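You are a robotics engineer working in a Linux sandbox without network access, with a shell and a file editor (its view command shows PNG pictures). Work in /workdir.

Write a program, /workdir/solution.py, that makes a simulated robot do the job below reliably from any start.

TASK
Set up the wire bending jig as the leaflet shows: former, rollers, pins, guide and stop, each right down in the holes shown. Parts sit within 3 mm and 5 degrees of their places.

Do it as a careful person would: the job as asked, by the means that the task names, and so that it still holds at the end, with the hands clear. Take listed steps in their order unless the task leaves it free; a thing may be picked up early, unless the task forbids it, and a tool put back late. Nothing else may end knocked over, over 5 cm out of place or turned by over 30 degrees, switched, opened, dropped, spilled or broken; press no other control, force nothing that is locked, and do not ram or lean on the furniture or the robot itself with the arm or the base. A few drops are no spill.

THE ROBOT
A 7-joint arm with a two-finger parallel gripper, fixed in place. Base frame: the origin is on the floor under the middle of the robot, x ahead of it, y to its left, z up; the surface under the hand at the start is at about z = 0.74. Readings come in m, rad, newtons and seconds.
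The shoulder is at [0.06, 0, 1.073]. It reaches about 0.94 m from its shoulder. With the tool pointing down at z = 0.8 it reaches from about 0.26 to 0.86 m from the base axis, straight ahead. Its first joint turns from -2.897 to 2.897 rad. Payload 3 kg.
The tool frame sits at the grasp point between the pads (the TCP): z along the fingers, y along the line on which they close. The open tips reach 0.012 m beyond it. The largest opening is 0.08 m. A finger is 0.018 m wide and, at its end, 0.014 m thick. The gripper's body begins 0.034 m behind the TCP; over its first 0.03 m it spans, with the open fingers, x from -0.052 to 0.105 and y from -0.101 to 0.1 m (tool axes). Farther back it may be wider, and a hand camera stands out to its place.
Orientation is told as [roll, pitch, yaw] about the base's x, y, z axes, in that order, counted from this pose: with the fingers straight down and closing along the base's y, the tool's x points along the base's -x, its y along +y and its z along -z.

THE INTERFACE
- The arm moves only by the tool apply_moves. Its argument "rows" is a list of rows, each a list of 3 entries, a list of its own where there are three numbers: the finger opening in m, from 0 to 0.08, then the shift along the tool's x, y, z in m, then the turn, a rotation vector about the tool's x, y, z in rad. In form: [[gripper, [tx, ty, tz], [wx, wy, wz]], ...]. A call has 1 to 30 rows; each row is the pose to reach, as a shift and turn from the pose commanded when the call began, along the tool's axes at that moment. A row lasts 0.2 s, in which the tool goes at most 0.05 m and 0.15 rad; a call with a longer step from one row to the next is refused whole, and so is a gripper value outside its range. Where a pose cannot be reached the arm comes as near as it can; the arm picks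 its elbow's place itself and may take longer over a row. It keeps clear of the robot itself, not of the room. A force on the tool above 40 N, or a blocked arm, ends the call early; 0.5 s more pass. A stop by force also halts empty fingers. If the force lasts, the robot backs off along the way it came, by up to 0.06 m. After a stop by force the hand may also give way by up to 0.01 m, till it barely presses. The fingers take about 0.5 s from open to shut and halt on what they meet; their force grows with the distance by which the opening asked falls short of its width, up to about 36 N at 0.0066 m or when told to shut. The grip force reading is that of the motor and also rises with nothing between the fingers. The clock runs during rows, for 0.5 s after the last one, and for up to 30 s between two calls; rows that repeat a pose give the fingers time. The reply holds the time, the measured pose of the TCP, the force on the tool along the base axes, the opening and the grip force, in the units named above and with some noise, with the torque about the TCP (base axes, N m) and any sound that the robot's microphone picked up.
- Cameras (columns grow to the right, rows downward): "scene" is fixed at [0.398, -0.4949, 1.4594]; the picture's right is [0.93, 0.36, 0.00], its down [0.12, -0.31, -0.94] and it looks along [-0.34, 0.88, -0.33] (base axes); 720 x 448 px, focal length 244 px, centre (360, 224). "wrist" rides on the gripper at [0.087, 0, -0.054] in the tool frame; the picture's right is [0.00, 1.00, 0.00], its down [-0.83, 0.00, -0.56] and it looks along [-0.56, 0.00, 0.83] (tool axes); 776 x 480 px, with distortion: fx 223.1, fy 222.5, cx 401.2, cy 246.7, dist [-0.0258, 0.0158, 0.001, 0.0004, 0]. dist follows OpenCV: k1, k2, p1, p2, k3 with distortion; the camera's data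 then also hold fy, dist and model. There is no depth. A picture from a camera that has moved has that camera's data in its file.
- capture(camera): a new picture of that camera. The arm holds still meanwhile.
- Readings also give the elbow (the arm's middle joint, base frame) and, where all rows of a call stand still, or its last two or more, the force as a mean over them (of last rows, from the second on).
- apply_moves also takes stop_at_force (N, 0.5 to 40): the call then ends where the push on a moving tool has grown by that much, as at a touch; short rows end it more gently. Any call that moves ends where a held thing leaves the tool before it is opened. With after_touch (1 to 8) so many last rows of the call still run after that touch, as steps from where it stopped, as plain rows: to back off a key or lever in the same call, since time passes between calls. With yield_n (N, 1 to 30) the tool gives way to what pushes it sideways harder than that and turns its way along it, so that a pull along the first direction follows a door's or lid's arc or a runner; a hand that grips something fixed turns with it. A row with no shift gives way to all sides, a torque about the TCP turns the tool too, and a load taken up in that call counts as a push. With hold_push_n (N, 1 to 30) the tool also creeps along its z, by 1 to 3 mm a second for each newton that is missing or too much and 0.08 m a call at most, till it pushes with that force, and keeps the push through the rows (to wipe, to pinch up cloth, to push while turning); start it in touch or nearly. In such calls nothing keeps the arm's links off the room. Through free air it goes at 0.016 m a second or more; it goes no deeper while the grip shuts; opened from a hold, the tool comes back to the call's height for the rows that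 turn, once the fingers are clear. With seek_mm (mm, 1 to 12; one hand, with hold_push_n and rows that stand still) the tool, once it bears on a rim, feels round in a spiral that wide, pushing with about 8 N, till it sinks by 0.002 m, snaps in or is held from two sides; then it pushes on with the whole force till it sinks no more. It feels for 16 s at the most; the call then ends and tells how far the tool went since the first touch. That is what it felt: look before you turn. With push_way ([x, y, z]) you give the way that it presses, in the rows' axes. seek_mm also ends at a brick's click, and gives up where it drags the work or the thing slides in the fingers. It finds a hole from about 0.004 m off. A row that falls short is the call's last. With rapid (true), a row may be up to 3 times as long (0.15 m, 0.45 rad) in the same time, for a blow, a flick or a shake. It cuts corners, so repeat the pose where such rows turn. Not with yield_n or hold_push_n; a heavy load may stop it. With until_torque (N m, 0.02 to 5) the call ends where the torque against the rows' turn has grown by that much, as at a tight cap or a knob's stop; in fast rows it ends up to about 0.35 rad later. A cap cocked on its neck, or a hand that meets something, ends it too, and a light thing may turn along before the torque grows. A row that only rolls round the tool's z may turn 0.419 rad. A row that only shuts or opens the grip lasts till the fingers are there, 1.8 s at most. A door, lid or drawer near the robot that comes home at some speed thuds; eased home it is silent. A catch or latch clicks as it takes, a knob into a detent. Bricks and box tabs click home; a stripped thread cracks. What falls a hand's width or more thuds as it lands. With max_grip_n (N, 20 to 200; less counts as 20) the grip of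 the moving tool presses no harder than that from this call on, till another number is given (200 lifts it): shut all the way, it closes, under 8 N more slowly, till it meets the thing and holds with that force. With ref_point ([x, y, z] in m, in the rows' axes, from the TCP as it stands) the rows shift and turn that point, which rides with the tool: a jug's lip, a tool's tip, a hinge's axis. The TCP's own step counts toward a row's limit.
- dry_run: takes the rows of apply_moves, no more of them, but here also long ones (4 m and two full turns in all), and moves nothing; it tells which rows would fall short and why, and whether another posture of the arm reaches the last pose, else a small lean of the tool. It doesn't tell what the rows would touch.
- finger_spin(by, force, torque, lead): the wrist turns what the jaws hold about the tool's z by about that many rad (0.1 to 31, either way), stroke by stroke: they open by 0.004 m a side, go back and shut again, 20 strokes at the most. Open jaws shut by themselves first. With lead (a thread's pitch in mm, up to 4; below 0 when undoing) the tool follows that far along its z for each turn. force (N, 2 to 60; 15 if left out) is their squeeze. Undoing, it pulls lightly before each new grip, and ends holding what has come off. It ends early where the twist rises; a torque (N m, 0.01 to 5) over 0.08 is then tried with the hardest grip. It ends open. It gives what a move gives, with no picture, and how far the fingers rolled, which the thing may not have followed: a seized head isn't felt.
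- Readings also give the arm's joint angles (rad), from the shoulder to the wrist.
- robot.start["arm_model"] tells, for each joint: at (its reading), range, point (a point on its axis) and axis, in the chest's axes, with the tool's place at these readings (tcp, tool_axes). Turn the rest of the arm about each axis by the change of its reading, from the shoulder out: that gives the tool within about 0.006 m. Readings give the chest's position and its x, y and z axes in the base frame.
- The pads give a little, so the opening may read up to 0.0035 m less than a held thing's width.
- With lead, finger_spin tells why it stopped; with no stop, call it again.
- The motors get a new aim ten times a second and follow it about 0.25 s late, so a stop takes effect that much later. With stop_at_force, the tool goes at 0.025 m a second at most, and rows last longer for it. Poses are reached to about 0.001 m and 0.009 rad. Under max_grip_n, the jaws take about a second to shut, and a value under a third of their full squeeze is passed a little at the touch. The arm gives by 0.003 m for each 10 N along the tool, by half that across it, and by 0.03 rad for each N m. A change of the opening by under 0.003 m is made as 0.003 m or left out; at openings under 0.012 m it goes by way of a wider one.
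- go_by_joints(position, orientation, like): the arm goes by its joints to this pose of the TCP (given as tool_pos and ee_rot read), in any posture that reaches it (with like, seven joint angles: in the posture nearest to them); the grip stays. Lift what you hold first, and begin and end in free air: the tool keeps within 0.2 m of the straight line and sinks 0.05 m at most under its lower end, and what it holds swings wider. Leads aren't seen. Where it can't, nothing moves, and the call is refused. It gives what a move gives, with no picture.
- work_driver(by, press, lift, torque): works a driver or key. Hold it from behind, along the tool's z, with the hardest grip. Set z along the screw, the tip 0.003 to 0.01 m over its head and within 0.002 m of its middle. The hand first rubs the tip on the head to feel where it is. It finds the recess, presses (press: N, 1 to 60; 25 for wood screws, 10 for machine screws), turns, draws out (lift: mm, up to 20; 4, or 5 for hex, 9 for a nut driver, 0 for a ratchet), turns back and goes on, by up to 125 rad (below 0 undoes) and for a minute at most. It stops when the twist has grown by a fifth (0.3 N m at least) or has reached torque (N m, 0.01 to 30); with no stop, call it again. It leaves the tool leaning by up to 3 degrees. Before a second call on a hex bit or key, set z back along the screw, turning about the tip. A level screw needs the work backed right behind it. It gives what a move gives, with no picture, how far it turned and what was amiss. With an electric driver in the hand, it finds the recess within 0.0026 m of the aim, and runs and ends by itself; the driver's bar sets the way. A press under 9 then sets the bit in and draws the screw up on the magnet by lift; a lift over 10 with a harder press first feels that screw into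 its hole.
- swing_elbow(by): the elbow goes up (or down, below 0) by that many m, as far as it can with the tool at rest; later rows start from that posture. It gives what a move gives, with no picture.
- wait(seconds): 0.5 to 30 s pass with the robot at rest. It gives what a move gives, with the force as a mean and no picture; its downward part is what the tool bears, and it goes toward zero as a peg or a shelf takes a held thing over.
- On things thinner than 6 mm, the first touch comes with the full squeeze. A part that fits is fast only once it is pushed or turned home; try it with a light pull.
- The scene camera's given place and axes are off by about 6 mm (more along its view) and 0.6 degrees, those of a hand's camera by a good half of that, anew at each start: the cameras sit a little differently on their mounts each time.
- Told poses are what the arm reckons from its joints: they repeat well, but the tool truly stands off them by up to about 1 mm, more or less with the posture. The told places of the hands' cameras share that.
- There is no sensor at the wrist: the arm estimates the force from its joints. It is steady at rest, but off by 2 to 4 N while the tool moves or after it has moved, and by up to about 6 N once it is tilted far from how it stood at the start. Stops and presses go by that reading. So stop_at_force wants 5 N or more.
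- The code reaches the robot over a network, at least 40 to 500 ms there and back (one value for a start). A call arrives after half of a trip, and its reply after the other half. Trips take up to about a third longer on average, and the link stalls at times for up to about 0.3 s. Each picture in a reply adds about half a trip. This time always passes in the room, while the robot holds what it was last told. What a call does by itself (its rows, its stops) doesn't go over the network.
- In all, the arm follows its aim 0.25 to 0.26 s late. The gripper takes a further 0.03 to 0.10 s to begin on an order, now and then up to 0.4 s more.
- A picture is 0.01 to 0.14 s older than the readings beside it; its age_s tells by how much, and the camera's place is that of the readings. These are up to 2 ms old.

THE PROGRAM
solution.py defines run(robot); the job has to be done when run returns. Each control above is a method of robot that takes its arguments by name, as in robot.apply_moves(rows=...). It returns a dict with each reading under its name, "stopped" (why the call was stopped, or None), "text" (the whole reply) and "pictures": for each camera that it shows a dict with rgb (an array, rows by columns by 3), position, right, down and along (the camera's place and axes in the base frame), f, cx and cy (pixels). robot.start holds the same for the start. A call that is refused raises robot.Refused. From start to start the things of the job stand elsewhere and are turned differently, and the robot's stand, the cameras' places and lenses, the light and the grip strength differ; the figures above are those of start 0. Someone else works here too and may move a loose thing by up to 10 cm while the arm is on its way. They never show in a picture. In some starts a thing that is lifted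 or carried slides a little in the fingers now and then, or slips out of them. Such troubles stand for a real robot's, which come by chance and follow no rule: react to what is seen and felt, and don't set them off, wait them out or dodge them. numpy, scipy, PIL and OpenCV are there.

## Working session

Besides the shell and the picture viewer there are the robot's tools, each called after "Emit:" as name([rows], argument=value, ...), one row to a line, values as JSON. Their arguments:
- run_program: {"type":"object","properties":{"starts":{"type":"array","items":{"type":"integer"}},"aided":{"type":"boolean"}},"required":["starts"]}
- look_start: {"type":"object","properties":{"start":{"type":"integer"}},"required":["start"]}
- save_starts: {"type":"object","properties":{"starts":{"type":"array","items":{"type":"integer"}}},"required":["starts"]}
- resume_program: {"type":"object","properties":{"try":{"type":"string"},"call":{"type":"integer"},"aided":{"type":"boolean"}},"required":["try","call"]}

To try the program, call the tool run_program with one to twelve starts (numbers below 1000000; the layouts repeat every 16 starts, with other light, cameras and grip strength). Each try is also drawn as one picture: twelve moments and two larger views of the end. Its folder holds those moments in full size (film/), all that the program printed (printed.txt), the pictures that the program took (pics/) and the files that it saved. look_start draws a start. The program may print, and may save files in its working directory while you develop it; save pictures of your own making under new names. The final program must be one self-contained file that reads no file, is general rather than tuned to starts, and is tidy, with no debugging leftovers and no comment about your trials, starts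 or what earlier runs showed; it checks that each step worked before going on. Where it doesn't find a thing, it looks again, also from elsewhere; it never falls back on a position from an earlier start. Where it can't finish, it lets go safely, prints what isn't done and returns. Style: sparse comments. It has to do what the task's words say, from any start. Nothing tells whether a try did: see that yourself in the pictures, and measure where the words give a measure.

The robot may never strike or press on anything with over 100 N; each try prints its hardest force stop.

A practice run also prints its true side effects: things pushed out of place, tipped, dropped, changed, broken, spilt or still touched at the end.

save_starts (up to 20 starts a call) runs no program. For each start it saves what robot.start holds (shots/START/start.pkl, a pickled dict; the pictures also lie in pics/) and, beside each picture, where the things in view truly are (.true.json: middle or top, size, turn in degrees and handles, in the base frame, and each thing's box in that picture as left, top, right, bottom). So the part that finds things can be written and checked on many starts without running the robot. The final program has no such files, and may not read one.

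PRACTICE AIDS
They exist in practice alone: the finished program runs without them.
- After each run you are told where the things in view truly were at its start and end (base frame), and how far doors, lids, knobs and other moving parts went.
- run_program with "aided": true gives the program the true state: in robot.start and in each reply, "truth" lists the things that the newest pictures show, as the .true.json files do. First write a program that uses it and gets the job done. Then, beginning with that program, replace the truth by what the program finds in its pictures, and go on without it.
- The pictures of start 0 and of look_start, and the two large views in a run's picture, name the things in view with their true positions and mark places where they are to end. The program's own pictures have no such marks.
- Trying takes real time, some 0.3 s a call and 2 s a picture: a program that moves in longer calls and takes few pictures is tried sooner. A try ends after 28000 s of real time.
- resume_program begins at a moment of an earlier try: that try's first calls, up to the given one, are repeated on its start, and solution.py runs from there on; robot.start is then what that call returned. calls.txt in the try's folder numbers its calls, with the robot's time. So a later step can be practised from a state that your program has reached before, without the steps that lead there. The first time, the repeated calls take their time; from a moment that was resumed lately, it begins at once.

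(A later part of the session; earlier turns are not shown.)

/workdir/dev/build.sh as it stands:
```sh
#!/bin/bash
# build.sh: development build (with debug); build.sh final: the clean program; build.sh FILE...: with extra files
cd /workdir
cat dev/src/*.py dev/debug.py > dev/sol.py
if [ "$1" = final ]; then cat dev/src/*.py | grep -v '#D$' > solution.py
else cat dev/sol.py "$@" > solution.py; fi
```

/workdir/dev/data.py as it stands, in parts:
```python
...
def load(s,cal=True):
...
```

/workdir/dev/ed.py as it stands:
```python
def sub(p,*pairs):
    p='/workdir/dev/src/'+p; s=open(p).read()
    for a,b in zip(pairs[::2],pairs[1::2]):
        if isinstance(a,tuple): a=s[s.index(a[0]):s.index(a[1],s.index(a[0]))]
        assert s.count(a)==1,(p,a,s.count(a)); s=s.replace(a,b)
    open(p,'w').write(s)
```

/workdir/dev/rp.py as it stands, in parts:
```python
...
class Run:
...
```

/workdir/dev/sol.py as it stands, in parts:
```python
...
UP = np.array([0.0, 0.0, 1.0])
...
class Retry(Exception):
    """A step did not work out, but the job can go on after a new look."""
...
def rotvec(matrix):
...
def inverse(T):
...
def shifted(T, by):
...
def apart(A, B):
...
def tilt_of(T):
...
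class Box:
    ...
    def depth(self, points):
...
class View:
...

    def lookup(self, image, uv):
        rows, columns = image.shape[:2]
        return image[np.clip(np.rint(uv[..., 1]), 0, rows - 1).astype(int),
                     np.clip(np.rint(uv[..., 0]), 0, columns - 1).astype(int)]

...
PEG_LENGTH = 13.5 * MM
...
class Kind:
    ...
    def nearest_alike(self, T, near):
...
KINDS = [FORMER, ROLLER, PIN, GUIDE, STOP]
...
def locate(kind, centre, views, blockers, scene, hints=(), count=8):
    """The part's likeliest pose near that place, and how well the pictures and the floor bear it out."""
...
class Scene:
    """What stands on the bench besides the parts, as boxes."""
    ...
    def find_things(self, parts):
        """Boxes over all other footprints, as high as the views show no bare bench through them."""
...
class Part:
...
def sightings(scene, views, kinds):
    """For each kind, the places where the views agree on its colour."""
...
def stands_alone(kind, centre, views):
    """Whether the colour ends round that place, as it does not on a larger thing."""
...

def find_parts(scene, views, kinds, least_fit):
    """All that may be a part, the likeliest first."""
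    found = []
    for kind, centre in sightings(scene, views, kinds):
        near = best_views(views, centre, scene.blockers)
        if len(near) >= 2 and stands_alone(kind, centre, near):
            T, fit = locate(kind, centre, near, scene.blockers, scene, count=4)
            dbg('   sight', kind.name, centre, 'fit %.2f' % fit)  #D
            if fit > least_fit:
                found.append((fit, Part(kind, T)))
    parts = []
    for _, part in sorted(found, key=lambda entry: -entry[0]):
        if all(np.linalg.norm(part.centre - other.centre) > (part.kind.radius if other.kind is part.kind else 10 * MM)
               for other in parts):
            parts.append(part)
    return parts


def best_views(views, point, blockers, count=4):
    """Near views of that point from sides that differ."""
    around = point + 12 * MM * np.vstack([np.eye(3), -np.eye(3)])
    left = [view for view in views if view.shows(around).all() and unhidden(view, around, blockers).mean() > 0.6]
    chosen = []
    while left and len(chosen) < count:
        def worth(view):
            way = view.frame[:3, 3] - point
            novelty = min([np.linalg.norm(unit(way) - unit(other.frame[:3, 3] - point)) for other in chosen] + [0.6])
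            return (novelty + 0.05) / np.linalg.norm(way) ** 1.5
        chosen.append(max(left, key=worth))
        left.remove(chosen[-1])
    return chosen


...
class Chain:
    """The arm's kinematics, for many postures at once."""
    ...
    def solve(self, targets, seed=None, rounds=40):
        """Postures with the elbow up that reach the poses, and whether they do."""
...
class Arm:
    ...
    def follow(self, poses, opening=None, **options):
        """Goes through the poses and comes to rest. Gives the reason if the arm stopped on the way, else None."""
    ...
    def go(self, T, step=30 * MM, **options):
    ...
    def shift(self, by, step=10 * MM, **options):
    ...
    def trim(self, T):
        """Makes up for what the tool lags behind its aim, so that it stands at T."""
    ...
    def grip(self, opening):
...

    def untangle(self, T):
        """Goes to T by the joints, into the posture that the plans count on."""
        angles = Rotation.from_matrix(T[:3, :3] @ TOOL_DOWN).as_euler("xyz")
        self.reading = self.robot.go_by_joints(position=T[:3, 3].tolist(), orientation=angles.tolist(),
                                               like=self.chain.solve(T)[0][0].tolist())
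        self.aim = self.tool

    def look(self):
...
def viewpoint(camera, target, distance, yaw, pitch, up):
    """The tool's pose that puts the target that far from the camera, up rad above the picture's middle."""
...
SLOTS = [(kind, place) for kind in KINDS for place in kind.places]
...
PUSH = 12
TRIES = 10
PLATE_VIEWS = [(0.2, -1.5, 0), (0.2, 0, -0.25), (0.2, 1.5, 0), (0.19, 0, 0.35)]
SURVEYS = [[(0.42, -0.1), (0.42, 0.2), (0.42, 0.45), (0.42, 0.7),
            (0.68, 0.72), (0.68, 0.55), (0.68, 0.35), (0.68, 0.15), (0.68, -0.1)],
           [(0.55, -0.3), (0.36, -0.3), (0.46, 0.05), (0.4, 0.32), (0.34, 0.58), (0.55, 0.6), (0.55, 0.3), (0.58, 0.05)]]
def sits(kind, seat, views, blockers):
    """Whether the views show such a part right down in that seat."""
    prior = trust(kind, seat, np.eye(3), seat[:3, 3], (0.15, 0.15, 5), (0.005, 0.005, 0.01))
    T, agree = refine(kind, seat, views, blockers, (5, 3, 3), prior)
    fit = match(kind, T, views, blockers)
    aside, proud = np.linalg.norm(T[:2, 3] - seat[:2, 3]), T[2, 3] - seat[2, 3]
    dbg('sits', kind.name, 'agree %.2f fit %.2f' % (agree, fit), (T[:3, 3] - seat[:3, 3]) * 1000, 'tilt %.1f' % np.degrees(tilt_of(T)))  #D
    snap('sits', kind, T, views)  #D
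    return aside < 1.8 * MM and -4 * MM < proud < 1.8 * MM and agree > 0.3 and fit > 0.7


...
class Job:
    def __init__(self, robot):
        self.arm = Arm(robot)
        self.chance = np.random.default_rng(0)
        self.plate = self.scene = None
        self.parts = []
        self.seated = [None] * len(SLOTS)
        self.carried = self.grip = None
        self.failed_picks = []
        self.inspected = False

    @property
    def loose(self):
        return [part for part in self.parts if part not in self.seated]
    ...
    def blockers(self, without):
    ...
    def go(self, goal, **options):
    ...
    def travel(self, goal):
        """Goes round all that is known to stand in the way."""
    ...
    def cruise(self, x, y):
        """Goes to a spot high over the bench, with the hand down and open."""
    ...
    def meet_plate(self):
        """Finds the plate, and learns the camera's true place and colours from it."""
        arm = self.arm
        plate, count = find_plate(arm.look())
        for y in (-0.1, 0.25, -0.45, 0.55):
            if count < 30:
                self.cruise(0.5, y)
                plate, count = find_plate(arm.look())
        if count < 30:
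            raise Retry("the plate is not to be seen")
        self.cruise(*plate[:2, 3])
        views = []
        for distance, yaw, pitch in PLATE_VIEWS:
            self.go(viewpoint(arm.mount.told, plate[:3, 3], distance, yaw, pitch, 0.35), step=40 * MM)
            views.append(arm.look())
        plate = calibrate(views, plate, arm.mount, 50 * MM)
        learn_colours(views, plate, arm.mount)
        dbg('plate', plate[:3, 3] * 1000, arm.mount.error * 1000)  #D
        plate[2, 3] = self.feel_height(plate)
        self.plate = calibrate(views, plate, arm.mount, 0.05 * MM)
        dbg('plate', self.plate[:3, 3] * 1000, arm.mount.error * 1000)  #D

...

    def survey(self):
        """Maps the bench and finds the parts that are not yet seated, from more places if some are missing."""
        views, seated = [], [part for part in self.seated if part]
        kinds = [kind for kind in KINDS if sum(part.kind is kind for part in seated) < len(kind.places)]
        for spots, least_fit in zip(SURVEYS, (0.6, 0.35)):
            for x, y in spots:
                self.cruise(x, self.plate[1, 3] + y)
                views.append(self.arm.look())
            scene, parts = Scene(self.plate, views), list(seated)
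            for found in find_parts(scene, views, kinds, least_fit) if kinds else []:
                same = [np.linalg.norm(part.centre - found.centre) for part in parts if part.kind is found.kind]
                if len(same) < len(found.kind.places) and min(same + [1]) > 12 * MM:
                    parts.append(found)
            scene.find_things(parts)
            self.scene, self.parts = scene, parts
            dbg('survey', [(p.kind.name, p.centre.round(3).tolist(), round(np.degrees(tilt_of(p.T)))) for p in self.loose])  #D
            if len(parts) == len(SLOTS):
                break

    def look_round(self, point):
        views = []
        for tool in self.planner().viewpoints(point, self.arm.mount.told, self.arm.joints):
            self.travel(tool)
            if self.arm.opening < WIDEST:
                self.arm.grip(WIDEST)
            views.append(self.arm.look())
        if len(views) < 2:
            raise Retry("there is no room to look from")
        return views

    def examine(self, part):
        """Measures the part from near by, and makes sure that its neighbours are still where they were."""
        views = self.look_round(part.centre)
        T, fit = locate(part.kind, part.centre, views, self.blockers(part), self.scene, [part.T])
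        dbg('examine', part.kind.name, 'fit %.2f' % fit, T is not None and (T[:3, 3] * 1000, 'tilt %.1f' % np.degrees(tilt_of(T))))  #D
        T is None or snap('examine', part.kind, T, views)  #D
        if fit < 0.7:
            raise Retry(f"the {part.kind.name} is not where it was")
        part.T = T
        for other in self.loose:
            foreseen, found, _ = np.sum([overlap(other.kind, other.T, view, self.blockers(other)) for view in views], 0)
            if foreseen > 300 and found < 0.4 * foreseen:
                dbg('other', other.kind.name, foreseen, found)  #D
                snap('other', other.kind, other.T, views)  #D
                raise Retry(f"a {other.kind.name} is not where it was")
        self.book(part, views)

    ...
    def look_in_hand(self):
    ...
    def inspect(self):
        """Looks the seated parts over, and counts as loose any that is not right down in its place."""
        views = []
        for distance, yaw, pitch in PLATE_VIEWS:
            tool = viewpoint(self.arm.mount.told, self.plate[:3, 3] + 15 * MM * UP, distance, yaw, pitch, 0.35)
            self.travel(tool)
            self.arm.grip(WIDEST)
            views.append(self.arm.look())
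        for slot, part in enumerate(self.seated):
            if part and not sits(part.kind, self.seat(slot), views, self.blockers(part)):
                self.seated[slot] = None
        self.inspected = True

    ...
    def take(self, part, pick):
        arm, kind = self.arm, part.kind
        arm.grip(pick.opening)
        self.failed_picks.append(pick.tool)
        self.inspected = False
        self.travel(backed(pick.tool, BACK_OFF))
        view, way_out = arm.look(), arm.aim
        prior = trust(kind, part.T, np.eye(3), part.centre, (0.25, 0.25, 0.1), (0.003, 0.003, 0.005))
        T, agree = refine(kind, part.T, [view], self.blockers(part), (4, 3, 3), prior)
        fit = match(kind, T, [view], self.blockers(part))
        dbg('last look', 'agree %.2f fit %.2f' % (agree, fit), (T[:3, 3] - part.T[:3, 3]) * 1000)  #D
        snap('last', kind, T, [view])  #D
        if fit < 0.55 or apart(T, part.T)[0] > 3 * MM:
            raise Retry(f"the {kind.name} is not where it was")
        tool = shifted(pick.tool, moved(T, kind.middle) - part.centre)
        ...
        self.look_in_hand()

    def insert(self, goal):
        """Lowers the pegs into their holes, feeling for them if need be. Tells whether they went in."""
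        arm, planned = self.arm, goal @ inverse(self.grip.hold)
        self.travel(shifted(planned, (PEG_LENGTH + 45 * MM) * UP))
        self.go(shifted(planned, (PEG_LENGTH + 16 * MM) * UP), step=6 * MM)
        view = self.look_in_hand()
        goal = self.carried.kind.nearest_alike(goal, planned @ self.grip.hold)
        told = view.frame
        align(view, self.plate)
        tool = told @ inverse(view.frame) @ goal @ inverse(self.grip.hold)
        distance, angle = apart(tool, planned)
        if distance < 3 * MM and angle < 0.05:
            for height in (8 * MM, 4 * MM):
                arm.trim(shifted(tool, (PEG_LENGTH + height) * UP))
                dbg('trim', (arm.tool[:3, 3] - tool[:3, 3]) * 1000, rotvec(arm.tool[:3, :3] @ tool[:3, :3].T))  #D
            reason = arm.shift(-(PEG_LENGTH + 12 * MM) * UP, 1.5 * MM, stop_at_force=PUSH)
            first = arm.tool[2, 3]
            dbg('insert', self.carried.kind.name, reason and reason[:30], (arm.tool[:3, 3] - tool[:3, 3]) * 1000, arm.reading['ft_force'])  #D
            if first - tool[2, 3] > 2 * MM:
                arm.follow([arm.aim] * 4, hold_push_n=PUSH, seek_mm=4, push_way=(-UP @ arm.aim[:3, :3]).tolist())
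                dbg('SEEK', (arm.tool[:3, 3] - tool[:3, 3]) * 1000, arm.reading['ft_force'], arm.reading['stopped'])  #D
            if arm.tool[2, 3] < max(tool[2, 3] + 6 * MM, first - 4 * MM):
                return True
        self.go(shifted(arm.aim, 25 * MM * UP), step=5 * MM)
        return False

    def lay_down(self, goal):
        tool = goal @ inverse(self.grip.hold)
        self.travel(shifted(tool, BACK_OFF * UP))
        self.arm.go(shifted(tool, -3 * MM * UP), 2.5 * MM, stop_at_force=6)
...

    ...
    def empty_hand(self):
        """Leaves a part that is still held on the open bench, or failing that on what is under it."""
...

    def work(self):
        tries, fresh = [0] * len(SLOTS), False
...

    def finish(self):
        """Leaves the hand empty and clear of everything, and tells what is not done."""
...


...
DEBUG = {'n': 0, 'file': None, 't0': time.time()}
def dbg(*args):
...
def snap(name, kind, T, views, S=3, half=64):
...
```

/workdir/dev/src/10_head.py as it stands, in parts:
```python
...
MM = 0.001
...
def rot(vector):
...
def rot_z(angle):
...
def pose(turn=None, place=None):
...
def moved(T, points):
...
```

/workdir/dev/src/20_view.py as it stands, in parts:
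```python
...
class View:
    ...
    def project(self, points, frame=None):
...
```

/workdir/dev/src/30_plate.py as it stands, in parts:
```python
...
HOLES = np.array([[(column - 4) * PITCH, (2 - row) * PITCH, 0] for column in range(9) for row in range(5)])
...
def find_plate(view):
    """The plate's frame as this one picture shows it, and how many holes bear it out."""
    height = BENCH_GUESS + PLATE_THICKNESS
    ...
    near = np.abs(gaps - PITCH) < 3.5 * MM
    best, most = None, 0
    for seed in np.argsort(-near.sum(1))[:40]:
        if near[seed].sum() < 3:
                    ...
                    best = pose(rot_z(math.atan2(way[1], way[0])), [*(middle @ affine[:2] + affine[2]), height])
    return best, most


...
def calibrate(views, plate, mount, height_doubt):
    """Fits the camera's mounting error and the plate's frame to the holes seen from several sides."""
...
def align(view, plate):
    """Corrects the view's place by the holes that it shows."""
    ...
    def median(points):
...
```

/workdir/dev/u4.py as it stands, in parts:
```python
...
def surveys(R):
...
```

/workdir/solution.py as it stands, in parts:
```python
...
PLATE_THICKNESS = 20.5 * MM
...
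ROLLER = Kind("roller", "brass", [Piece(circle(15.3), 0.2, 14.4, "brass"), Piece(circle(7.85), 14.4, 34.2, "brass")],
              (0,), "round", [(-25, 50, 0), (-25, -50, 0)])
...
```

View /workdir/start0/pics/000_wrist.png

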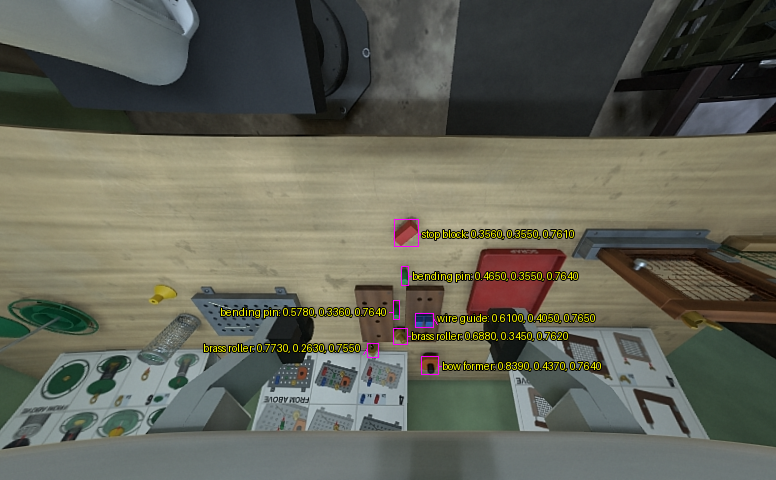

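```bash
cd /workdir && cat > dev/w1.py <<'EOF'
from data import *
SETS={'old':[(0.2,-1.5,0),(0.2,0,-0.25),(0.2,1.5,0),(0.19,0,0.35)],
      'A':[(0.21,-1.5,0.25),(0.21,0,-0.3),(0.21,1.5,0.25),(0.21,0,0)],
      'B':[(0.21,-1.5,0.25),(0.21,-0.5,-0.3),(0.21,0.5,-0.3),(0.21,1.5,0.25)],
      'C':[(0.21,-1.5,0.2),(0.21,-0.5,0),(0.21,0.5,-0.3),(0.21,1.5,0.2)],
      'D':[(0.21,-1.5,0),(0.21,0,-0.3),(0.21,1.5,0),(0.21,0,0.1)]}
for s in range(16,32):
    D=load(s); P=D['plate']; m=D['mount']; ch=Chain(D['start']); v=D['views']['cal'][0]
    out=[]
    for name,S in SETS.items():
        tools=np.array([viewpoint(m.told,P[:3,3],*x,0.35) for x in S])
        q,ok=ch.solve(tools,rounds=80)
        def misses(values,hd):
            off=pose(rot(values[7:10]),values[4:7]); holes=moved(pose(rot_z(values[3]),values[:3]),HOLES)
            o=[[values[2]/hd],values[4:7]/(4*MM),values[7:10]/0.008,values[10:]/np.tile([0.25*MM]*3+[0.001]*3,4)]
            for T,n in zip(tools,values[10:].reshape(-1,6)):
                o.append(v.project(holes,T@m.told@off@pose(rot(n[3:]),n[:3])).ravel()/0.25)
            return np.concatenate(o)
        x=np.concatenate([P[:3,3],[math.atan2(P[1,0],P[0,0])],np.zeros(30)])
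        sd=[]
        for hd in (0.05,0.05*MM):
            J=np.array([(misses(x+1e-6*e,hd)-misses(x,hd))/1e-6 for e in np.eye(len(x))]).T
            sd.append(np.sqrt(np.diag(np.linalg.inv(J.T@J))))
        out.append('%s %s el %.2f z%.3f'%(name,''.join('ox'[not k] for k in ok),q[:,3].min(),tools[:,2,3].min()))
        if s==16: print(name,sd[0][:10]*1000,sd[1][:10]*1000)
    print(s,P[:2,3],' | '.join(out))
EOF
python dev/w1.py
```

```text
old [0.1778 0.1798 0.7087 3.312  0.2704 0.4365 0.595  0.9121 1.918  2.8359] [0.1777 0.1798 0.0499 3.312  0.2704 0.2098 0.1541 0.9114 1.918  2.8359]
A [0.2121 0.1885 0.7725 3.7873 0.3295 0.4227 0.6925 0.9823 2.3826 3.1206] [0.1859 0.1885 0.0499 3.7873 0.3294 0.2284 0.169  0.9819 2.3826 3.1206]
B [0.1996 0.1782 0.6335 3.3885 0.348  0.3962 0.5439 0.9252 2.4032 2.6314] [0.1776 0.1782 0.0498 3.3885 0.348  0.2156 0.1646 0.9247 2.4032 2.6314]
C [0.1956 0.1839 0.8272 4.0835 0.3529 0.4724 0.718  0.9654 2.6218 3.3179] [0.179  0.1794 0.0499 4.0818 0.3521 0.2235 0.1632 0.965  2.6209 3.3161]
D [0.1884 0.1841 1.0096 4.6023 0.4015 0.6374 0.8192 0.9713 3.0029 3.6158] [0.1839 0.1841 0.0499 4.6023 0.4015 0.2261 0.1611 0.9695 3.0029 3.6158]
16 [ 0.6248 -0.038 ] old oooo el 1.44 z0.870 | A oooo el 2.02 z0.897 | B oooo el 2.04 z0.897 | C oooo el 2.03 z0.901 | D oooo el 1.87 z0.906
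17 [ 0.6751 -0.2376] old ooox el 0.50 z0.869 | A oooo el 1.45 z0.897 | B oooo el 1.45 z0.897 | C oooo el 1.51 z0.900 | D oooo el 1.42 z0.906
18 [ 0.6242 -0.289 ] old oooo el 1.05 z0.868 | A oooo el 1.54 z0.896 | B oooo el 1.54 z0.896 | C oooo el 1.60 z0.899 | D oooo el 1.58 z0.905
19 [ 0.6256 -0.0881] old oooo el 1.41 z0.869 | A oooo el 1.98 z0.897 | B oooo el 1.98 z0.897 | C oooo el 2.00 z0.900 | D oooo el 1.85 z0.906
20 [ 0.7245 -0.089 ] old ooox el 0.50 z0.869 | A oooo el 1.54 z0.896 | B oooo el 1.54 z0.896 | C oooo el 1.55 z0.900 | D oooo el 1.33 z0.905
21 [ 0.6754 -0.188 ] old oooo el 0.82 z0.870 | A oooo el 1.59 z0.897 | B oooo el 1.59 z0.897 | C oooo el 1.63 z0.901 | D oooo el 1.51 z0.906
22 [ 0.626  -0.0882] old oooo el 1.41 z0.869 | A oooo el 1.97 z0.897 | B oooo el 1.97 z0.897 | C oooo el 2.00 z0.900 | D oooo el 1.84 z0.906
23 [ 0.6249 -0.0375] old oooo el 1.44 z0.869 | A oooo el 2.02 z0.897 | B oooo el 2.04 z0.897 | C oooo el 2.03 z0.900 | D oooo el 1.87 z0.906
24 [ 0.6254 -0.1889] old oooo el 1.29 z0.870 | A oooo el 1.80 z0.898 | B oooo el 1.80 z0.898 | C oooo el 1.84 z0.901 | D oooo el 1.75 z0.907
25 [ 0.6744 -0.1379] old oooo el 0.97 z0.869 | A oooo el 1.69 z0.897 | B oooo el 1.69 z0.897 | C oooo el 1.73 z0.900 | D oooo el 1.57 z0.906
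26 [ 0.6752 -0.0381] old oooo el 1.08 z0.869 | A oooo el 1.81 z0.897 | B oooo el 1.84 z0.897 | C oooo el 1.82 z0.900 | D oooo el 1.64 z0.906
27 [ 0.6249 -0.1872] old oooo el 1.30 z0.869 | A oooo el 1.80 z0.897 | B oooo el 1.80 z0.897 | C oooo el 1.84 z0.900 | D oooo el 1.75 z0.906
28 [ 0.6255 -0.1865] old oooo el 1.29 z0.870 | A oooo el 1.80 z0.897 | B oooo el 1.80 z0.897 | C oooo el 1.84 z0.901 | D oooo el 1.75 z0.906
29 [ 0.6749 -0.088 ] old oooo el 1.05 z0.869 | A oooo el 1.78 z0.896 | B oooo el 1.78 z0.896 | C oooo el 1.80 z0.900 | D oooo el 1.62 z0.905
30 [ 0.6754 -0.0882] old oooo el 1.04 z0.870 | A oooo el 1.77 z0.898 | B oooo el 1.77 z0.898 | C oooo el 1.79 z0.901 | D oooo el 1.61 z0.907
31 [ 0.6748 -0.1882] old oooo el 0.83 z0.869 | A oooo el 1.59 z0.897 | B oooo el 1.59 z0.897 | C oooo el 1.63 z0.900 | D oooo el 1.51 z0.906
```

```bash
cd /workdir && cat > /tmp/e1.py <<'EOF'
import sys; sys.path.insert(0,'dev')
from ed import sub
sub('30_plate.py',
'''    """The plate's frame as this one picture shows it, and how many holes bear it out."""''',
'''    """The plate's frame as this one picture shows it, or None if too few holes bear it out."""''',
'best, most = None, 0\n','best, most = None, 29\n',
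'    return best, most\n','    return best\n')
sub('50_scene.py',
('def find_parts(','def best_views'),
'''def find_parts(scene, views, kinds):
    """All that may be a part, with its fit, the likeliest first."""
    found = []
    for kind, centre in sightings(scene, views, kinds):
        near = best_views(views, centre, scene.blockers)
        if len(near) >= 2 and stands_alone(kind, centre, near):
            T, fit = locate(kind, centre, near, scene.blockers, scene, count=4)
            dbg('   sight', kind.name, centre, 'fit %.2f' % fit)  #D
            at_the_jig = max(box.depth(centre) for box in scene.blocks) > -0.18
            if fit > (0.15 if at_the_jig else 0.6):
                found.append((Part(kind, T), fit))
    return sorted(found, key=lambda entry: -entry[1])


''')
sub('60_arm.py',('    def untangle','    def look'),'')
sub('80_job.py',
'PLATE_VIEWS = [(0.2, -1.5, 0), (0.2, 0, -0.25), (0.2, 1.5, 0), (0.19, 0, 0.35)]',
'SURE_FIT = 0.75\nPLATE_VIEWS = [(-1.5, 0.25), (-0.5, -0.3), (0.5, -0.3), (1.5, 0.25)]',
'agree > 0.3 and fit > 0.7','agree > 0.3 and fit > 0.6',
'''        self.inspected = False

    @property
    def loose''','''        self.surveyed = self.inspected = False

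    @property
    def loose''',
('        plate, count = find_plate(arm.look())\n        for y','        plate = calibrate(views, plate, arm.mount, 50'),
'''        plate = find_plate(arm.look())
        for y in (-0.1, 0.25, -0.45, 0.55):
            if plate is None:
                self.cruise(0.5, y)
                plate = find_plate(arm.look())
        if plate is None:
            raise Retry("the plate is not to be seen")
        self.cruise(*plate[:2, 3])
        views = []
        for yaw, pitch in PLATE_VIEWS:
            self.go(viewpoint(arm.mount.told, plate[:3, 3], 0.21, yaw, pitch, 0.35), step=40 * MM)
            views.append(arm.look())
        found = [T for T in map(find_plate, views) if T is not None] or [plate]
        dbg('found', plate[:3, 3] * 1000, [(T[:2, 3] * 1000).round().tolist() for T in found])  #D
        plate = pose(found[0][:3, :3], np.median([T[:3, 3] for T in found], 0))
''',
('    def survey(self):','    def look_round'),
'''    def lacks(self, kind):
        return sum(part.kind is kind for part in self.parts) < len(kind.places)

    def is_new(self, found):
        return self.lacks(found.kind) and all(np.linalg.norm(part.centre - found.centre) > 12 * MM for part in self.parts)

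    def survey(self):
        """Maps the bench and finds the parts that are not yet seated, from more places if some are missing."""
        views = []
        for spots in SURVEYS:
            for x, y in spots:
                self.cruise(x, self.plate[1, 3] + y)
                views.append(self.arm.look())
            self.scene, self.parts = Scene(self.plate, views), [part for part in self.seated if part]
            kinds = [kind for kind in KINDS if self.lacks(kind)]
            found = find_parts(self.scene, views, kinds) if kinds else []
            for part, fit in found:
                if fit > SURE_FIT and self.is_new(part):
                    self.parts.append(part)
            self.scene.find_things(self.parts)
            for part, _ in found:
                if self.is_new(part) and self.confirms(part):
                    self.parts.append(part)
                    self.scene.find_things(self.parts)
            dbg('survey', [(p.kind.name, p.centre.round(3).tolist(), round(np.degrees(tilt_of(p.T)))) for p in self.loose])  #D
            DEBUG.get('hook', lambda *a: None)(self, found)  #D
            if len(self.parts) == len(SLOTS):
                break
        self.surveyed = True

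    def confirms(self, part):
        """Whether a doubtful sighting turns out to be that part when seen from near by."""
        try:
            self.measure(part, 0.7)
        except Retry:
            return False
        return self.is_new(part)

''',
('    def examine(self, part):','        for other in self.loose:\n            foreseen'),
'''    def measure(self, part, least_fit):
        views = self.look_round(part.centre)
        T, fit = locate(part.kind, part.centre, views, self.blockers(part), self.scene, [part.T])
        dbg('examine', part.kind.name, 'fit %.2f' % fit, T is not None and (T[:3, 3] * 1000, 'tilt %.1f' % np.degrees(tilt_of(T))))  #D
        T is None or snap('examine', part.kind, T, views)  #D
        if fit < least_fit:
            raise Retry(f"the {part.kind.name} is not where it was")
        part.T = T
        return views

    def examine(self, part):
        """Measures the part from near by, and makes sure that its neighbours are still where they were."""
        views = self.measure(part, 0.6)
''',
('        views = []\n        for distance, yaw, pitch in PLATE_VIEWS:\n            tool =','        for slot, part in enumerate(self.seated):\n            if part and not'),
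'''        views = [view for along in (-50, 60) for view in self.look_round(moved(self.plate, np.array([along, 0, 15]) * MM))]
''',
'if fit < 0.55 or','if fit < 0.5 or',
('    def insert(self, goal):','    def lay_down'),
'''    def insert(self, goal):
        """Lowers the pegs into their holes, feeling for them if need be. False if the part slid too far on the way."""
        arm, kind, planned = self.arm, self.carried.kind, goal @ inverse(self.grip.hold)
        self.travel(shifted(planned, (PEG_LENGTH + 45 * MM) * UP))
        self.go(shifted(planned, (PEG_LENGTH + 16 * MM) * UP), step=6 * MM)
        view = self.look_in_hand()
        goal = kind.nearest_alike(goal, planned @ self.grip.hold)
        told = view.frame
        align(view, self.plate)
        tool = told @ inverse(view.frame) @ goal @ inverse(self.grip.hold)
        if np.greater(apart(tool, planned), (3 * MM, 0.05)).any():
            self.go(shifted(arm.aim, 25 * MM * UP), step=5 * MM)
            return False
        for height in (8 * MM, 4 * MM):
            arm.trim(shifted(tool, (PEG_LENGTH + height) * UP))
            dbg('trim', (arm.tool[:3, 3] - tool[:3, 3]) * 1000, rotvec(arm.tool[:3, :3] @ tool[:3, :3].T))  #D
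        reason = arm.shift(-(PEG_LENGTH + 12 * MM) * UP, 1.5 * MM, stop_at_force=PUSH)
        first = arm.tool[2, 3]
        dbg('insert', kind.name, reason and reason[:30], (arm.tool[:3, 3] - tool[:3, 3]) * 1000, arm.reading['ft_force'])  #D
        if first - tool[2, 3] > 2 * MM:
            arm.follow([arm.aim] * 4, hold_push_n=PUSH, seek_mm=4, push_way=(-UP @ arm.aim[:3, :3]).tolist())
            dbg('SEEK', (arm.tool[:3, 3] - tool[:3, 3]) * 1000, arm.reading['ft_force'], arm.reading['stopped'])  #D
        if arm.tool[2, 3] > max(tool[2, 3] + 6 * MM, first - 4 * MM):
            self.go(shifted(arm.aim, 25 * MM * UP), step=5 * MM)
            self.look_in_hand()
            raise Retry(f"the {kind.name} does not go into its holes")
        return True

''',
('    def work(self):','    def finish'),
'''    def attempt(self, step, done):
        """Takes the step till it is done, with a new look at the bench after each setback."""
        for tries in range(1, TRIES + 1):
            if done():
                break
            if self.arm.reading['t'] > DEBUG.get('limit', 2400): return  #D
            try:
                self.empty_hand()
                if self.plate is not None and not self.surveyed:
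                    self.survey()
                step(tries)
            except Retry as trouble:
                print(f"Looking again: {str(trouble)[:70]}")
                dbg('RETRY', trouble)  #D
                self.surveyed = False

    def work(self):
        self.attempt(lambda _: self.meet_plate(), lambda: self.plate is not None)
        for _ in range(0 if self.plate is None else 3):
            for slot in range(len(SLOTS)):
                self.attempt(functools.partial(self.advance, slot), lambda: self.seated[slot])
            self.attempt(lambda _: self.inspect(), lambda: self.inspected)

''')
EOF
python /tmp/e1.py && bash dev/build.sh && grep -n "find_plate\|find_parts" dev/*.py | grep -v "^dev/sol.py" | cut -c1-150
```

```text
dev/data.py:17:            P,n=find_plate(D['views']['cal'][0]); P=calibrate(D['views']['cal'],P,m,0.05); pickle.dump((P,m.error),open(f,'wb'))
dev/r1.py:10:    P,n=find_plate(View(c,m,0.08))
dev/r1.py:12:        c=shot(pose(down(0),[0.5,-0.05,1.0]),'find'); P,n=find_plate(View(c,m,0.08))
dev/r2.py:13:    P,n=find_plate(View(c,m,0.08)); C=P[:3,3]
dev/t11.py:6:    t0=time.time(); sc=Scene(D['plate'],vs); t1=time.time(); F=find_parts(sc,vs); t2=time.time()
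dev/t_cal.py:11:t=time.time(); P,n=find_plate(vs[0]); print(P,n,time.time()-t)
dev/t_cal.py:19:    P,n=find_plate(v); print(s,n,None if P is None else (P[:3,3],np.degrees(math.atan2(P[1,0],P[0,0]))))
```

```bash
cd /workdir && for d in runs/017_start*; do echo $d $(grep -h "off (" $d/debug.txt | grep -c "force"); grep -h "closed" $d/debug.txt | grep -v None | cut -c1-220; done; tail -5 runs/017_start34/printed.txt; cat > dev/x2.py <<'EOF'


def hook(job, found):
    del DEBUG['hook']
    cone = Part(ROLLER, pose(None, job.plate[:3, 3] + [-0.08, -0.1975, -PLATE_THICKNESS]))
    for part in [cone] + [p for p, f in found if p not in job.parts and np.linalg.norm(p.centre - cone.centre) > 0.04
                          and all(np.linalg.norm(q.centre - p.centre) > 0.03 for q in job.parts)]:
        dbg('FALSE', part.kind.name, part.centre)
        try:
            job.measure(part, 0)
        except Retry as e:
            dbg('  ', e)


DEBUG['hook'] = hook
EOF
bash dev/build.sh dev/x2.py; sed -i 's/P,n=find_plate(D/P=find_plate(D/' dev/data.py; python -c "
import ast;ast.parse(open('solution.py').read())"; python -m pyflakes solution.py 2>&1 | head
```

```text
runs/017_start32 10
runs/017_start33 9
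runs/017_start34 10
 605.4   43  755 closed stopped in row 1: the force on the tool passed its limit at 40 N (the readings are from after the stop); the commanded pose is now the measured one width 43.7/43.4 27.8 [-0.6, 0.3, -0.2] [ 0.202 -
runs/017_start35 10
runs/017_start37 12
runs/017_start40 9
runs/017_start41 9
runs/017_start42 10
runs/017_start43 9
runs/017_start46 7
Looking again: stopped in row 7: the held thing left the tool; the commanded pose is 
Looking again: stopped in row 10: the held thing left the tool; the commanded pose is
Looking again: stopped in row 1: the force on the tool passed its limit at 40 N (the 
The jig is set up.
python3.13: No module named pyflakes
```

```bash
cd /workdir && cat > dev/w2.py <<'EOF'
from rp import *
from u4 import surveys
R=Run('017_start42')
ks=surveys(R)[0]; sc=Scene(R.plate,[R.view(k) for k in ks])
for n in (34,35,36):
    kind,T,vs=R.snap(n)
    if len(vs)<2: print(n,'single'); continue
    T2,fit=locate(kind,moved(T,kind.middle),vs,sc.blockers,sc,[T])
    print(n,kind.name,T[:3,3],T[:3,2],'->',T2[:3,3],T2[:3,2],fit)
EOF
python dev/w2.py
```

```text
34 pin [0.597 0.013 0.748] [-0.841 -0.54   0.   ] -> [ 0.568 -0.006  0.748] [ 0.841  0.542 -0.   ] 0.9660531122016013
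35 pin [0.597 0.013 0.748] [-0.84  -0.542  0.   ] -> [ 0.568 -0.006  0.748] [ 0.84   0.542 -0.   ] 0.9684525559462349
36 pin [0.597 0.013 0.748] [-0.844 -0.536  0.   ] -> [ 0.567 -0.006  0.748] [ 0.843  0.537 -0.   ] 0.9663757156795962
```

Emit:
run_program(starts=[36,38,39,44,45,47,49,53,58,62])

```text
start 36: the program ran to its end; ended at 1882 s after 1469 calls; force stops 0; side effects: none; picture: runs/018_start36/film.png
truly, at the start (base frame, m): bow former middle [0.785, 0.36, 0.768], turned -90.0 degrees; brass roller middle [0.847, 0.249, 0.764], turned 86.0 degrees; brass roller middle [0.766, 0.296, 0.761], turned -21.0 degrees; bending pin middle [0.673, 0.299, 0.758], turned 33.0 degrees; bending pin middle [0.665, 0.208, 0.768], turned -90.0 degrees; wire guide middle [0.718, 0.426, 0.761], turned 152.0 degrees; stop block middle [0.511, 0.257, 0.761], turned -154.0 degrees
truly, at the end (base frame, m): bow former middle [0.725, -0.021, 0.77], turned -90.0 degrees; brass roller middle [0.775, -0.063, 0.77], turned 70.0 degrees; brass roller middle [0.675, -0.063, 0.77], turned 31.0 degrees; bending pin middle [0.7, -0.113, 0.77], turned -130.0 degrees; bending pin middle [0.75, -0.113, 0.77], turned -104.0 degrees; wire guide middle [0.762, -0.163, 0.767], turned 0.0 degrees; stop block middle [0.511, 0.257, 0.761], turned -154.0 degrees; feeder cone middle [0.645, -0.285, 0.757], turned -90.0 degrees; mesh tube middle [0.755, -0.285, 0.795], turned -90.0 degrees
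Looking again: no stop is to be seen
Looking again: no stop is to be seen
Looking again: no stop is to be seen
Looking again: no stop is to be seen
Looking again: no stop is to be seen
Looking again: no stop is to be seen
Looking again: no stop is to be seen
Looking again: no stop is to be seen
Looking again: no stop is to be seen
Looking again: no stop is to be seen
Looking again: no stop is to be seen
Looking again: no stop is to be seen
Looking again: no stop is to be seen
Looking again: no stop is to be seen
Looking again: no stop is to be seen
Looking again: no stop is to be seen
Looking again: no stop is to be seen
Looking again: no stop is to be seen
Looking again: no stop is to be seen
Looking again: no stop is to be seen
Looking again: no stop is to be seen
Looking again: no stop is to be seen
Looking again: no stop is to be seen
Looking again: no stop is to be seen
Looking again: no stop is to be seen
Looking again: no stop is to be seen
Looking again: no stop is to be seen
Looking again: no stop is to be seen
Looking again: no stop is to be seen
Looking again: no stop is to be seen
Not done: stop

start 38: the program ran to its end; ended at 729 s after 418 calls; force stops 0; side effects: none; picture: runs/018_start38/film.png
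truly, at the start (base frame, m): bow former middle [0.685, 0.36, 0.768], turned -90.0 degrees; brass roller middle [0.7, 0.167, 0.764], turned -33.0 degrees; brass roller middle [0.667, 0.296, 0.76], turned 124.0 degrees; bending pin middle [0.542, 0.299, 0.758], turned -168.0 degrees; bending pin middle [0.381, 0.188, 0.764], turned -64.0 degrees; wire guide middle [0.643, 0.43, 0.761], turned -45.0 degrees; stop block middle [0.758, 0.26, 0.761], turned 61.0 degrees; feeder cone middle [0.545, -0.285, 0.757], turned -90.0 degrees; mesh tube middle [0.655, -0.285, 0.795], turned -90.0 degrees
truly, at the end (base frame, m): bow former middle [0.625, -0.021, 0.77], turned -90.0 degrees; brass roller middle [0.575, -0.063, 0.77], turned -126.0 degrees; brass roller middle [0.675, -0.063, 0.77], turned 28.0 degrees; bending pin middle [0.6, -0.113, 0.77], turned 91.0 degrees; bending pin middle [0.65, -0.113, 0.77], turned -92.0 degrees; wire guide middle [0.663, -0.163, 0.767], turned 180.0 degrees; stop block middle [0.587, -0.188, 0.767], turned 0.0 degrees; feeder cone middle [0.545, -0.285, 0.757], turned -90.0 degrees; mesh tube middle [0.655, -0.285, 0.795], turned -90.0 degrees
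Looking again: stopped in row 6: the held thing left the tool; the commanded pose is 
Looking again: stopped in row 6: the held thing left the tool; the commanded pose is 
The jig is set up.

start 39: the program ran to its end; ended at 948 s after 502 calls; force stops 0; side effects: none; picture: runs/018_start39/film.png
truly, at the start (base frame, m): bow former middle [0.685, 0.41, 0.768], turned -90.0 degrees; brass roller middle [0.7, 0.286, 0.768], turned -90.0 degrees; brass roller middle [0.661, 0.343, 0.763], turned 52.0 degrees; bending pin middle [0.409, 0.362, 0.764], turned -119.0 degrees; bending pin middle [0.603, 0.23, 0.764], turned -19.0 degrees; wire guide middle [0.622, 0.479, 0.761], turned -146.0 degrees; stop block middle [0.734, 0.52, 0.761], turned 112.0 degrees; wing nut middle [0.395, 0.751, 0.937], turned -90.0 degrees; scrap tray middle [0.51, 0.605, 0.752], turned -90.0 degrees; door rail middle [0.395, 0.84, 0.916], turned -90.0 degrees
truly, at the end (base frame, m): bow former middle [0.625, 0.029, 0.77], turned -89.0 degrees; brass roller middle [0.575, -0.013, 0.77], turned -86.0 degrees; brass roller middle [0.675, -0.013, 0.77], turned -33.0 degrees; bending pin middle [0.6, -0.063, 0.77], turned 114.0 degrees; bending pin middle [0.65, -0.063, 0.77], turned -52.0 degrees; wire guide middle [0.663, -0.113, 0.767], turned 0.0 degrees; stop block middle [0.588, -0.138, 0.767], turned 0.0 degrees; feeder cone middle [0.545, -0.235, 0.757], turned -90.0 degrees; mesh tube middle [0.655, -0.235, 0.795], turned -90.0 degrees
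Looking again: stopped in row 4: the held thing left the tool; the commanded pose is 
Looking again: stopped in row 8: the held thing left the tool; the commanded pose is 
Looking again: stopped in row 14: the held thing left the tool; the commanded pose is
Looking again: the pin does not go into its holes
The jig is set up.

start 44: the program ran to its end; ended at 557 s after 308 calls; force stops 0; side effects: none; picture: runs/018_start44/film.png
truly, at the start (base frame, m): bow former middle [0.712, 0.372, 0.764], turned 55.0 degrees; brass roller middle [0.693, 0.192, 0.76], turned -38.0 degrees; brass roller middle [0.628, 0.195, 0.763], turned -127.0 degrees; bending pin middle [0.469, 0.207, 0.764], turned 33.0 degrees; bending pin middle [0.434, 0.091, 0.764], turned -46.0 degrees; wire guide middle [0.61, 0.255, 0.765], turned -90.0 degrees; stop block middle [0.561, 0.198, 0.765], turned -35.0 degrees; scrap tray middle [0.51, 0.455, 0.752], turned -90.0 degrees
truly, at the end (base frame, m): bow former middle [0.625, -0.121, 0.77], turned -91.0 degrees; brass roller middle [0.675, -0.163, 0.77], turned -154.0 degrees; brass roller middle [0.575, -0.163, 0.77], turned 134.0 degrees; bending pin middle [0.6, -0.213, 0.77], turned -5.0 degrees; bending pin middle [0.65, -0.213, 0.77], turned -69.0 degrees; wire guide middle [0.663, -0.263, 0.767], turned -180.0 degrees; stop block middle [0.588, -0.288, 0.767], turned 180.0 degrees; feeder cone middle [0.545, -0.385, 0.757], turned -90.0 degrees; mesh tube middle [0.655, -0.385, 0.795], turned -90.0 degrees
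The jig is set up.

start 45: the program ran to its end; ended at 563 s after 323 calls; force stops 0; side effects: none; picture: runs/018_start45/film.png
truly, at the start (base frame, m): bow former middle [0.735, 0.36, 0.768], turned -90.0 degrees; brass roller middle [0.732, 0.162, 0.764], turned -143.0 degrees; brass roller middle [0.601, 0.075, 0.764], turned 145.0 degrees; bending pin middle [0.437, 0.165, 0.764], turned 3.0 degrees; bending pin middle [0.488, 0.189, 0.764], turned -46.0 degrees; wire guide middle [0.649, 0.293, 0.757], turned 0.0 degrees; stop block middle [0.421, 0.373, 0.761], turned -126.0 degrees
truly, at the end (base frame, m): bow former middle [0.675, -0.021, 0.77], turned -90.0 degrees; brass roller middle [0.625, -0.063, 0.77], turned -146.0 degrees; brass roller middle [0.725, -0.063, 0.77], turned 172.0 degrees; bending pin middle [0.65, -0.113, 0.77], turned -36.0 degrees; bending pin middle [0.7, -0.113, 0.77], turned -74.0 degrees; wire guide middle [0.712, -0.163, 0.767], turned 0.0 degrees; stop block middle [0.638, -0.188, 0.767], turned -180.0 degrees; feeder cone middle [0.595, -0.285, 0.757], turned -90.0 degrees; mesh tube middle [0.705, -0.285, 0.795], turned -90.0 degrees
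Looking again: stopped in row 6: the held thing left the tool; the commanded pose is 
The jig is set up.

start 47: the program ran to its end; ended at 515 s after 271 calls; force stops 0; side effects: none; picture: runs/018_start47/film.png
truly, at the start (base frame, m): bow former middle [0.735, 0.26, 0.768], turned -90.0 degrees; brass roller middle [0.75, 0.136, 0.768], turned -90.0 degrees; brass roller middle [0.713, -0.004, 0.764], turned -9.0 degrees; bending pin middle [0.59, 0.074, 0.764], turned -136.0 degrees; bending pin middle [0.605, 0.015, 0.764], turned 29.0 degrees; wire guide middle [0.657, 0.192, 0.758], turned 3.0 degrees; stop block middle [0.418, 0.018, 0.761], turned 46.0 degrees; wing nut middle [0.445, 0.601, 0.937], turned -90.0 degrees; door rail middle [0.445, 0.69, 0.916], turned -90.0 degrees; scrap tray middle [0.56, 0.455, 0.752], turned -90.0 degrees; rusty mesh middle [0.445, 0.69, 0.84], turned -90.0 degrees; hutch door frame middle [0.436, 0.69, 0.841], turned -90.0 degrees; wing nut middle [0.445, 0.779, 0.937], turned -90.0 degrees
truly, at the end (base frame, m): bow former middle [0.675, -0.121, 0.77], turned -90.0 degrees; brass roller middle [0.625, -0.163, 0.77], turned -88.0 degrees; brass roller middle [0.725, -0.163, 0.77], turned -19.0 degrees; bending pin middle [0.65, -0.213, 0.77], turned -161.0 degrees; bending pin middle [0.7, -0.213, 0.77], turned 32.0 degrees; wire guide middle [0.713, -0.263, 0.767], turned 0.0 degrees; stop block middle [0.638, -0.288, 0.767], turned 0.0 degrees; feeder cone middle [0.595, -0.385, 0.757], turned -90.0 degrees; mesh tube middle [0.705, -0.385, 0.795], turned -90.0 degrees
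The jig is set up.

start 49: the program ran to its end; ended at 704 s after 367 calls; force stops 0; side effects: none; picture: runs/018_start49/film.png
truly, at the start (base frame, m): bow former middle [0.735, 0.21, 0.768], turned -90.0 degrees; brass roller middle [0.817, 0.115, 0.758], turned 151.0 degrees; brass roller middle [0.712, -0.005, 0.755], turned 178.0 degrees; bending pin middle [0.523, 0.143, 0.764], turned 67.0 degrees; bending pin middle [0.531, 0.031, 0.764], turned -11.0 degrees; wire guide middle [0.691, 0.146, 0.758], turned 3.0 degrees; stop block middle [0.847, 0.28, 0.761], turned 177.0 degrees; feeder cone middle [0.595, -0.435, 0.757], turned -90.0 degrees; mesh tube middle [0.705, -0.435, 0.795], turned -90.0 degrees
truly, at the end (base frame, m): bow former middle [0.675, -0.171, 0.77], turned -90.0 degrees; brass roller middle [0.625, -0.213, 0.77], turned -160.0 degrees; brass roller middle [0.725, -0.213, 0.77], turned 169.0 degrees; bending pin middle [0.65, -0.263, 0.77], turned 26.0 degrees; bending pin middle [0.7, -0.263, 0.77], turned -34.0 degrees; wire guide middle [0.712, -0.313, 0.767], turned 180.0 degrees; stop block middle [0.638, -0.338, 0.767], turned 0.0 degrees; feeder cone middle [0.595, -0.435, 0.757], turned -90.0 degrees; mesh tube middle [0.705, -0.435, 0.795], turned -90.0 degrees
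The jig is set up.

start 53: the program ran to its end; ended at 747 s after 392 calls; force stops 0; side effects: none; picture: runs/018_start53/film.png
truly, at the start (base frame, m): bow former middle [0.775, 0.323, 0.763], turned 139.0 degrees; brass roller middle [0.796, 0.124, 0.764], turned -157.0 degrees; brass roller middle [0.658, 0.042, 0.755], turned -11.0 degrees; bending pin middle [0.566, 0.004, 0.764], turned 85.0 degrees; bending pin middle [0.615, 0.108, 0.768], turned -90.0 degrees; wire guide middle [0.654, 0.319, 0.763], turned -77.0 degrees; stop block middle [0.493, -0.068, 0.761], turned 142.0 degrees; wing nut middle [0.445, 0.601, 0.937], turned -90.0 degrees; door rail middle [0.445, 0.69, 0.916], turned -90.0 degrees; scrap tray middle [0.56, 0.455, 0.752], turned -90.0 degrees; rusty mesh middle [0.445, 0.69, 0.84], turned -90.0 degrees
truly, at the end (base frame, m): bow former middle [0.675, -0.121, 0.77], turned -91.0 degrees; brass roller middle [0.725, -0.163, 0.77], turned 176.0 degrees; brass roller middle [0.625, -0.163, 0.77], turned 162.0 degrees; bending pin middle [0.7, -0.213, 0.77], turned 67.0 degrees; bending pin middle [0.65, -0.213, 0.77], turned -112.0 degrees; wire guide middle [0.713, -0.263, 0.767], turned 179.0 degrees; stop block middle [0.638, -0.288, 0.767], turned 0.0 degrees; feeder cone middle [0.595, -0.385, 0.757], turned -90.0 degrees; mesh tube middle [0.705, -0.385, 0.795], turned -90.0 degrees
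Looking again: the former does not go into its holes
The jig is set up.

start 58: the program ran to its end; ended at 617 s after 315 calls; force stops 0; side effects: none; picture: runs/018_start58/film.png
truly, at the start (base frame, m): bow former middle [0.735, 0.41, 0.768], turned -90.0 degrees; brass roller middle [0.75, 0.286, 0.768], turned -90.0 degrees; brass roller middle [0.662, 0.196, 0.755], turned -171.0 degrees; bending pin middle [0.535, 0.383, 0.747], turned -89.0 degrees; bending pin middle [0.528, 0.24, 0.764], turned -118.0 degrees; wire guide middle [0.66, 0.405, 0.765], turned -90.0 degrees; stop block middle [0.808, 0.275, 0.761], turned 48.0 degrees
truly, at the end (base frame, m): bow former middle [0.675, 0.029, 0.77], turned -90.0 degrees; brass roller middle [0.625, -0.013, 0.77], turned -95.0 degrees; brass roller middle [0.725, -0.013, 0.77], turned 3.0 degrees; bending pin middle [0.65, -0.063, 0.77], turned 169.0 degrees; bending pin middle [0.7, -0.063, 0.77], turned -143.0 degrees; wire guide middle [0.713, -0.113, 0.767], turned 180.0 degrees; stop block middle [0.637, -0.138, 0.767], turned 0.0 degrees; feeder cone middle [0.595, -0.235, 0.757], turned -90.0 degrees; mesh tube middle [0.705, -0.235, 0.795], turned -90.0 degrees
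The jig is set up.

start 62: the program ran to its end; ended at 558 s after 282 calls; force stops 0; side effects: none; picture: runs/018_start62/film.png
truly, at the start (base frame, m): bow former middle [0.735, 0.36, 0.768], turned -90.0 degrees; brass roller middle [0.75, 0.236, 0.768], turned -90.0 degrees; brass roller middle [0.647, 0.153, 0.755], turned 173.0 degrees; bending pin middle [0.474, 0.189, 0.764], turned -167.0 degrees; bending pin middle [0.571, 0.101, 0.764], turned -22.0 degrees; wire guide middle [0.66, 0.355, 0.765], turned -90.0 degrees; stop block middle [0.627, 0.105, 0.761], turned -84.0 degrees; feeder cone middle [0.595, -0.285, 0.757], turned -90.0 degrees; mesh tube middle [0.705, -0.285, 0.795], turned -90.0 degrees
truly, at the end (base frame, m): bow former middle [0.675, -0.021, 0.77], turned -90.0 degrees; brass roller middle [0.725, -0.063, 0.77], turned -119.0 degrees; brass roller middle [0.625, -0.063, 0.77], turned -19.0 degrees; bending pin middle [0.65, -0.113, 0.77], turned 146.0 degrees; bending pin middle [0.7, -0.113, 0.77], turned -30.0 degrees; wire guide middle [0.713, -0.163, 0.767], turned 180.0 degrees; stop block middle [0.638, -0.188, 0.767], turned 180.0 degrees; feeder cone middle [0.595, -0.285, 0.757], turned -90.0 degrees; mesh tube middle [0.705, -0.285, 0.795], turned -90.0 degrees
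The jig is set up.
```

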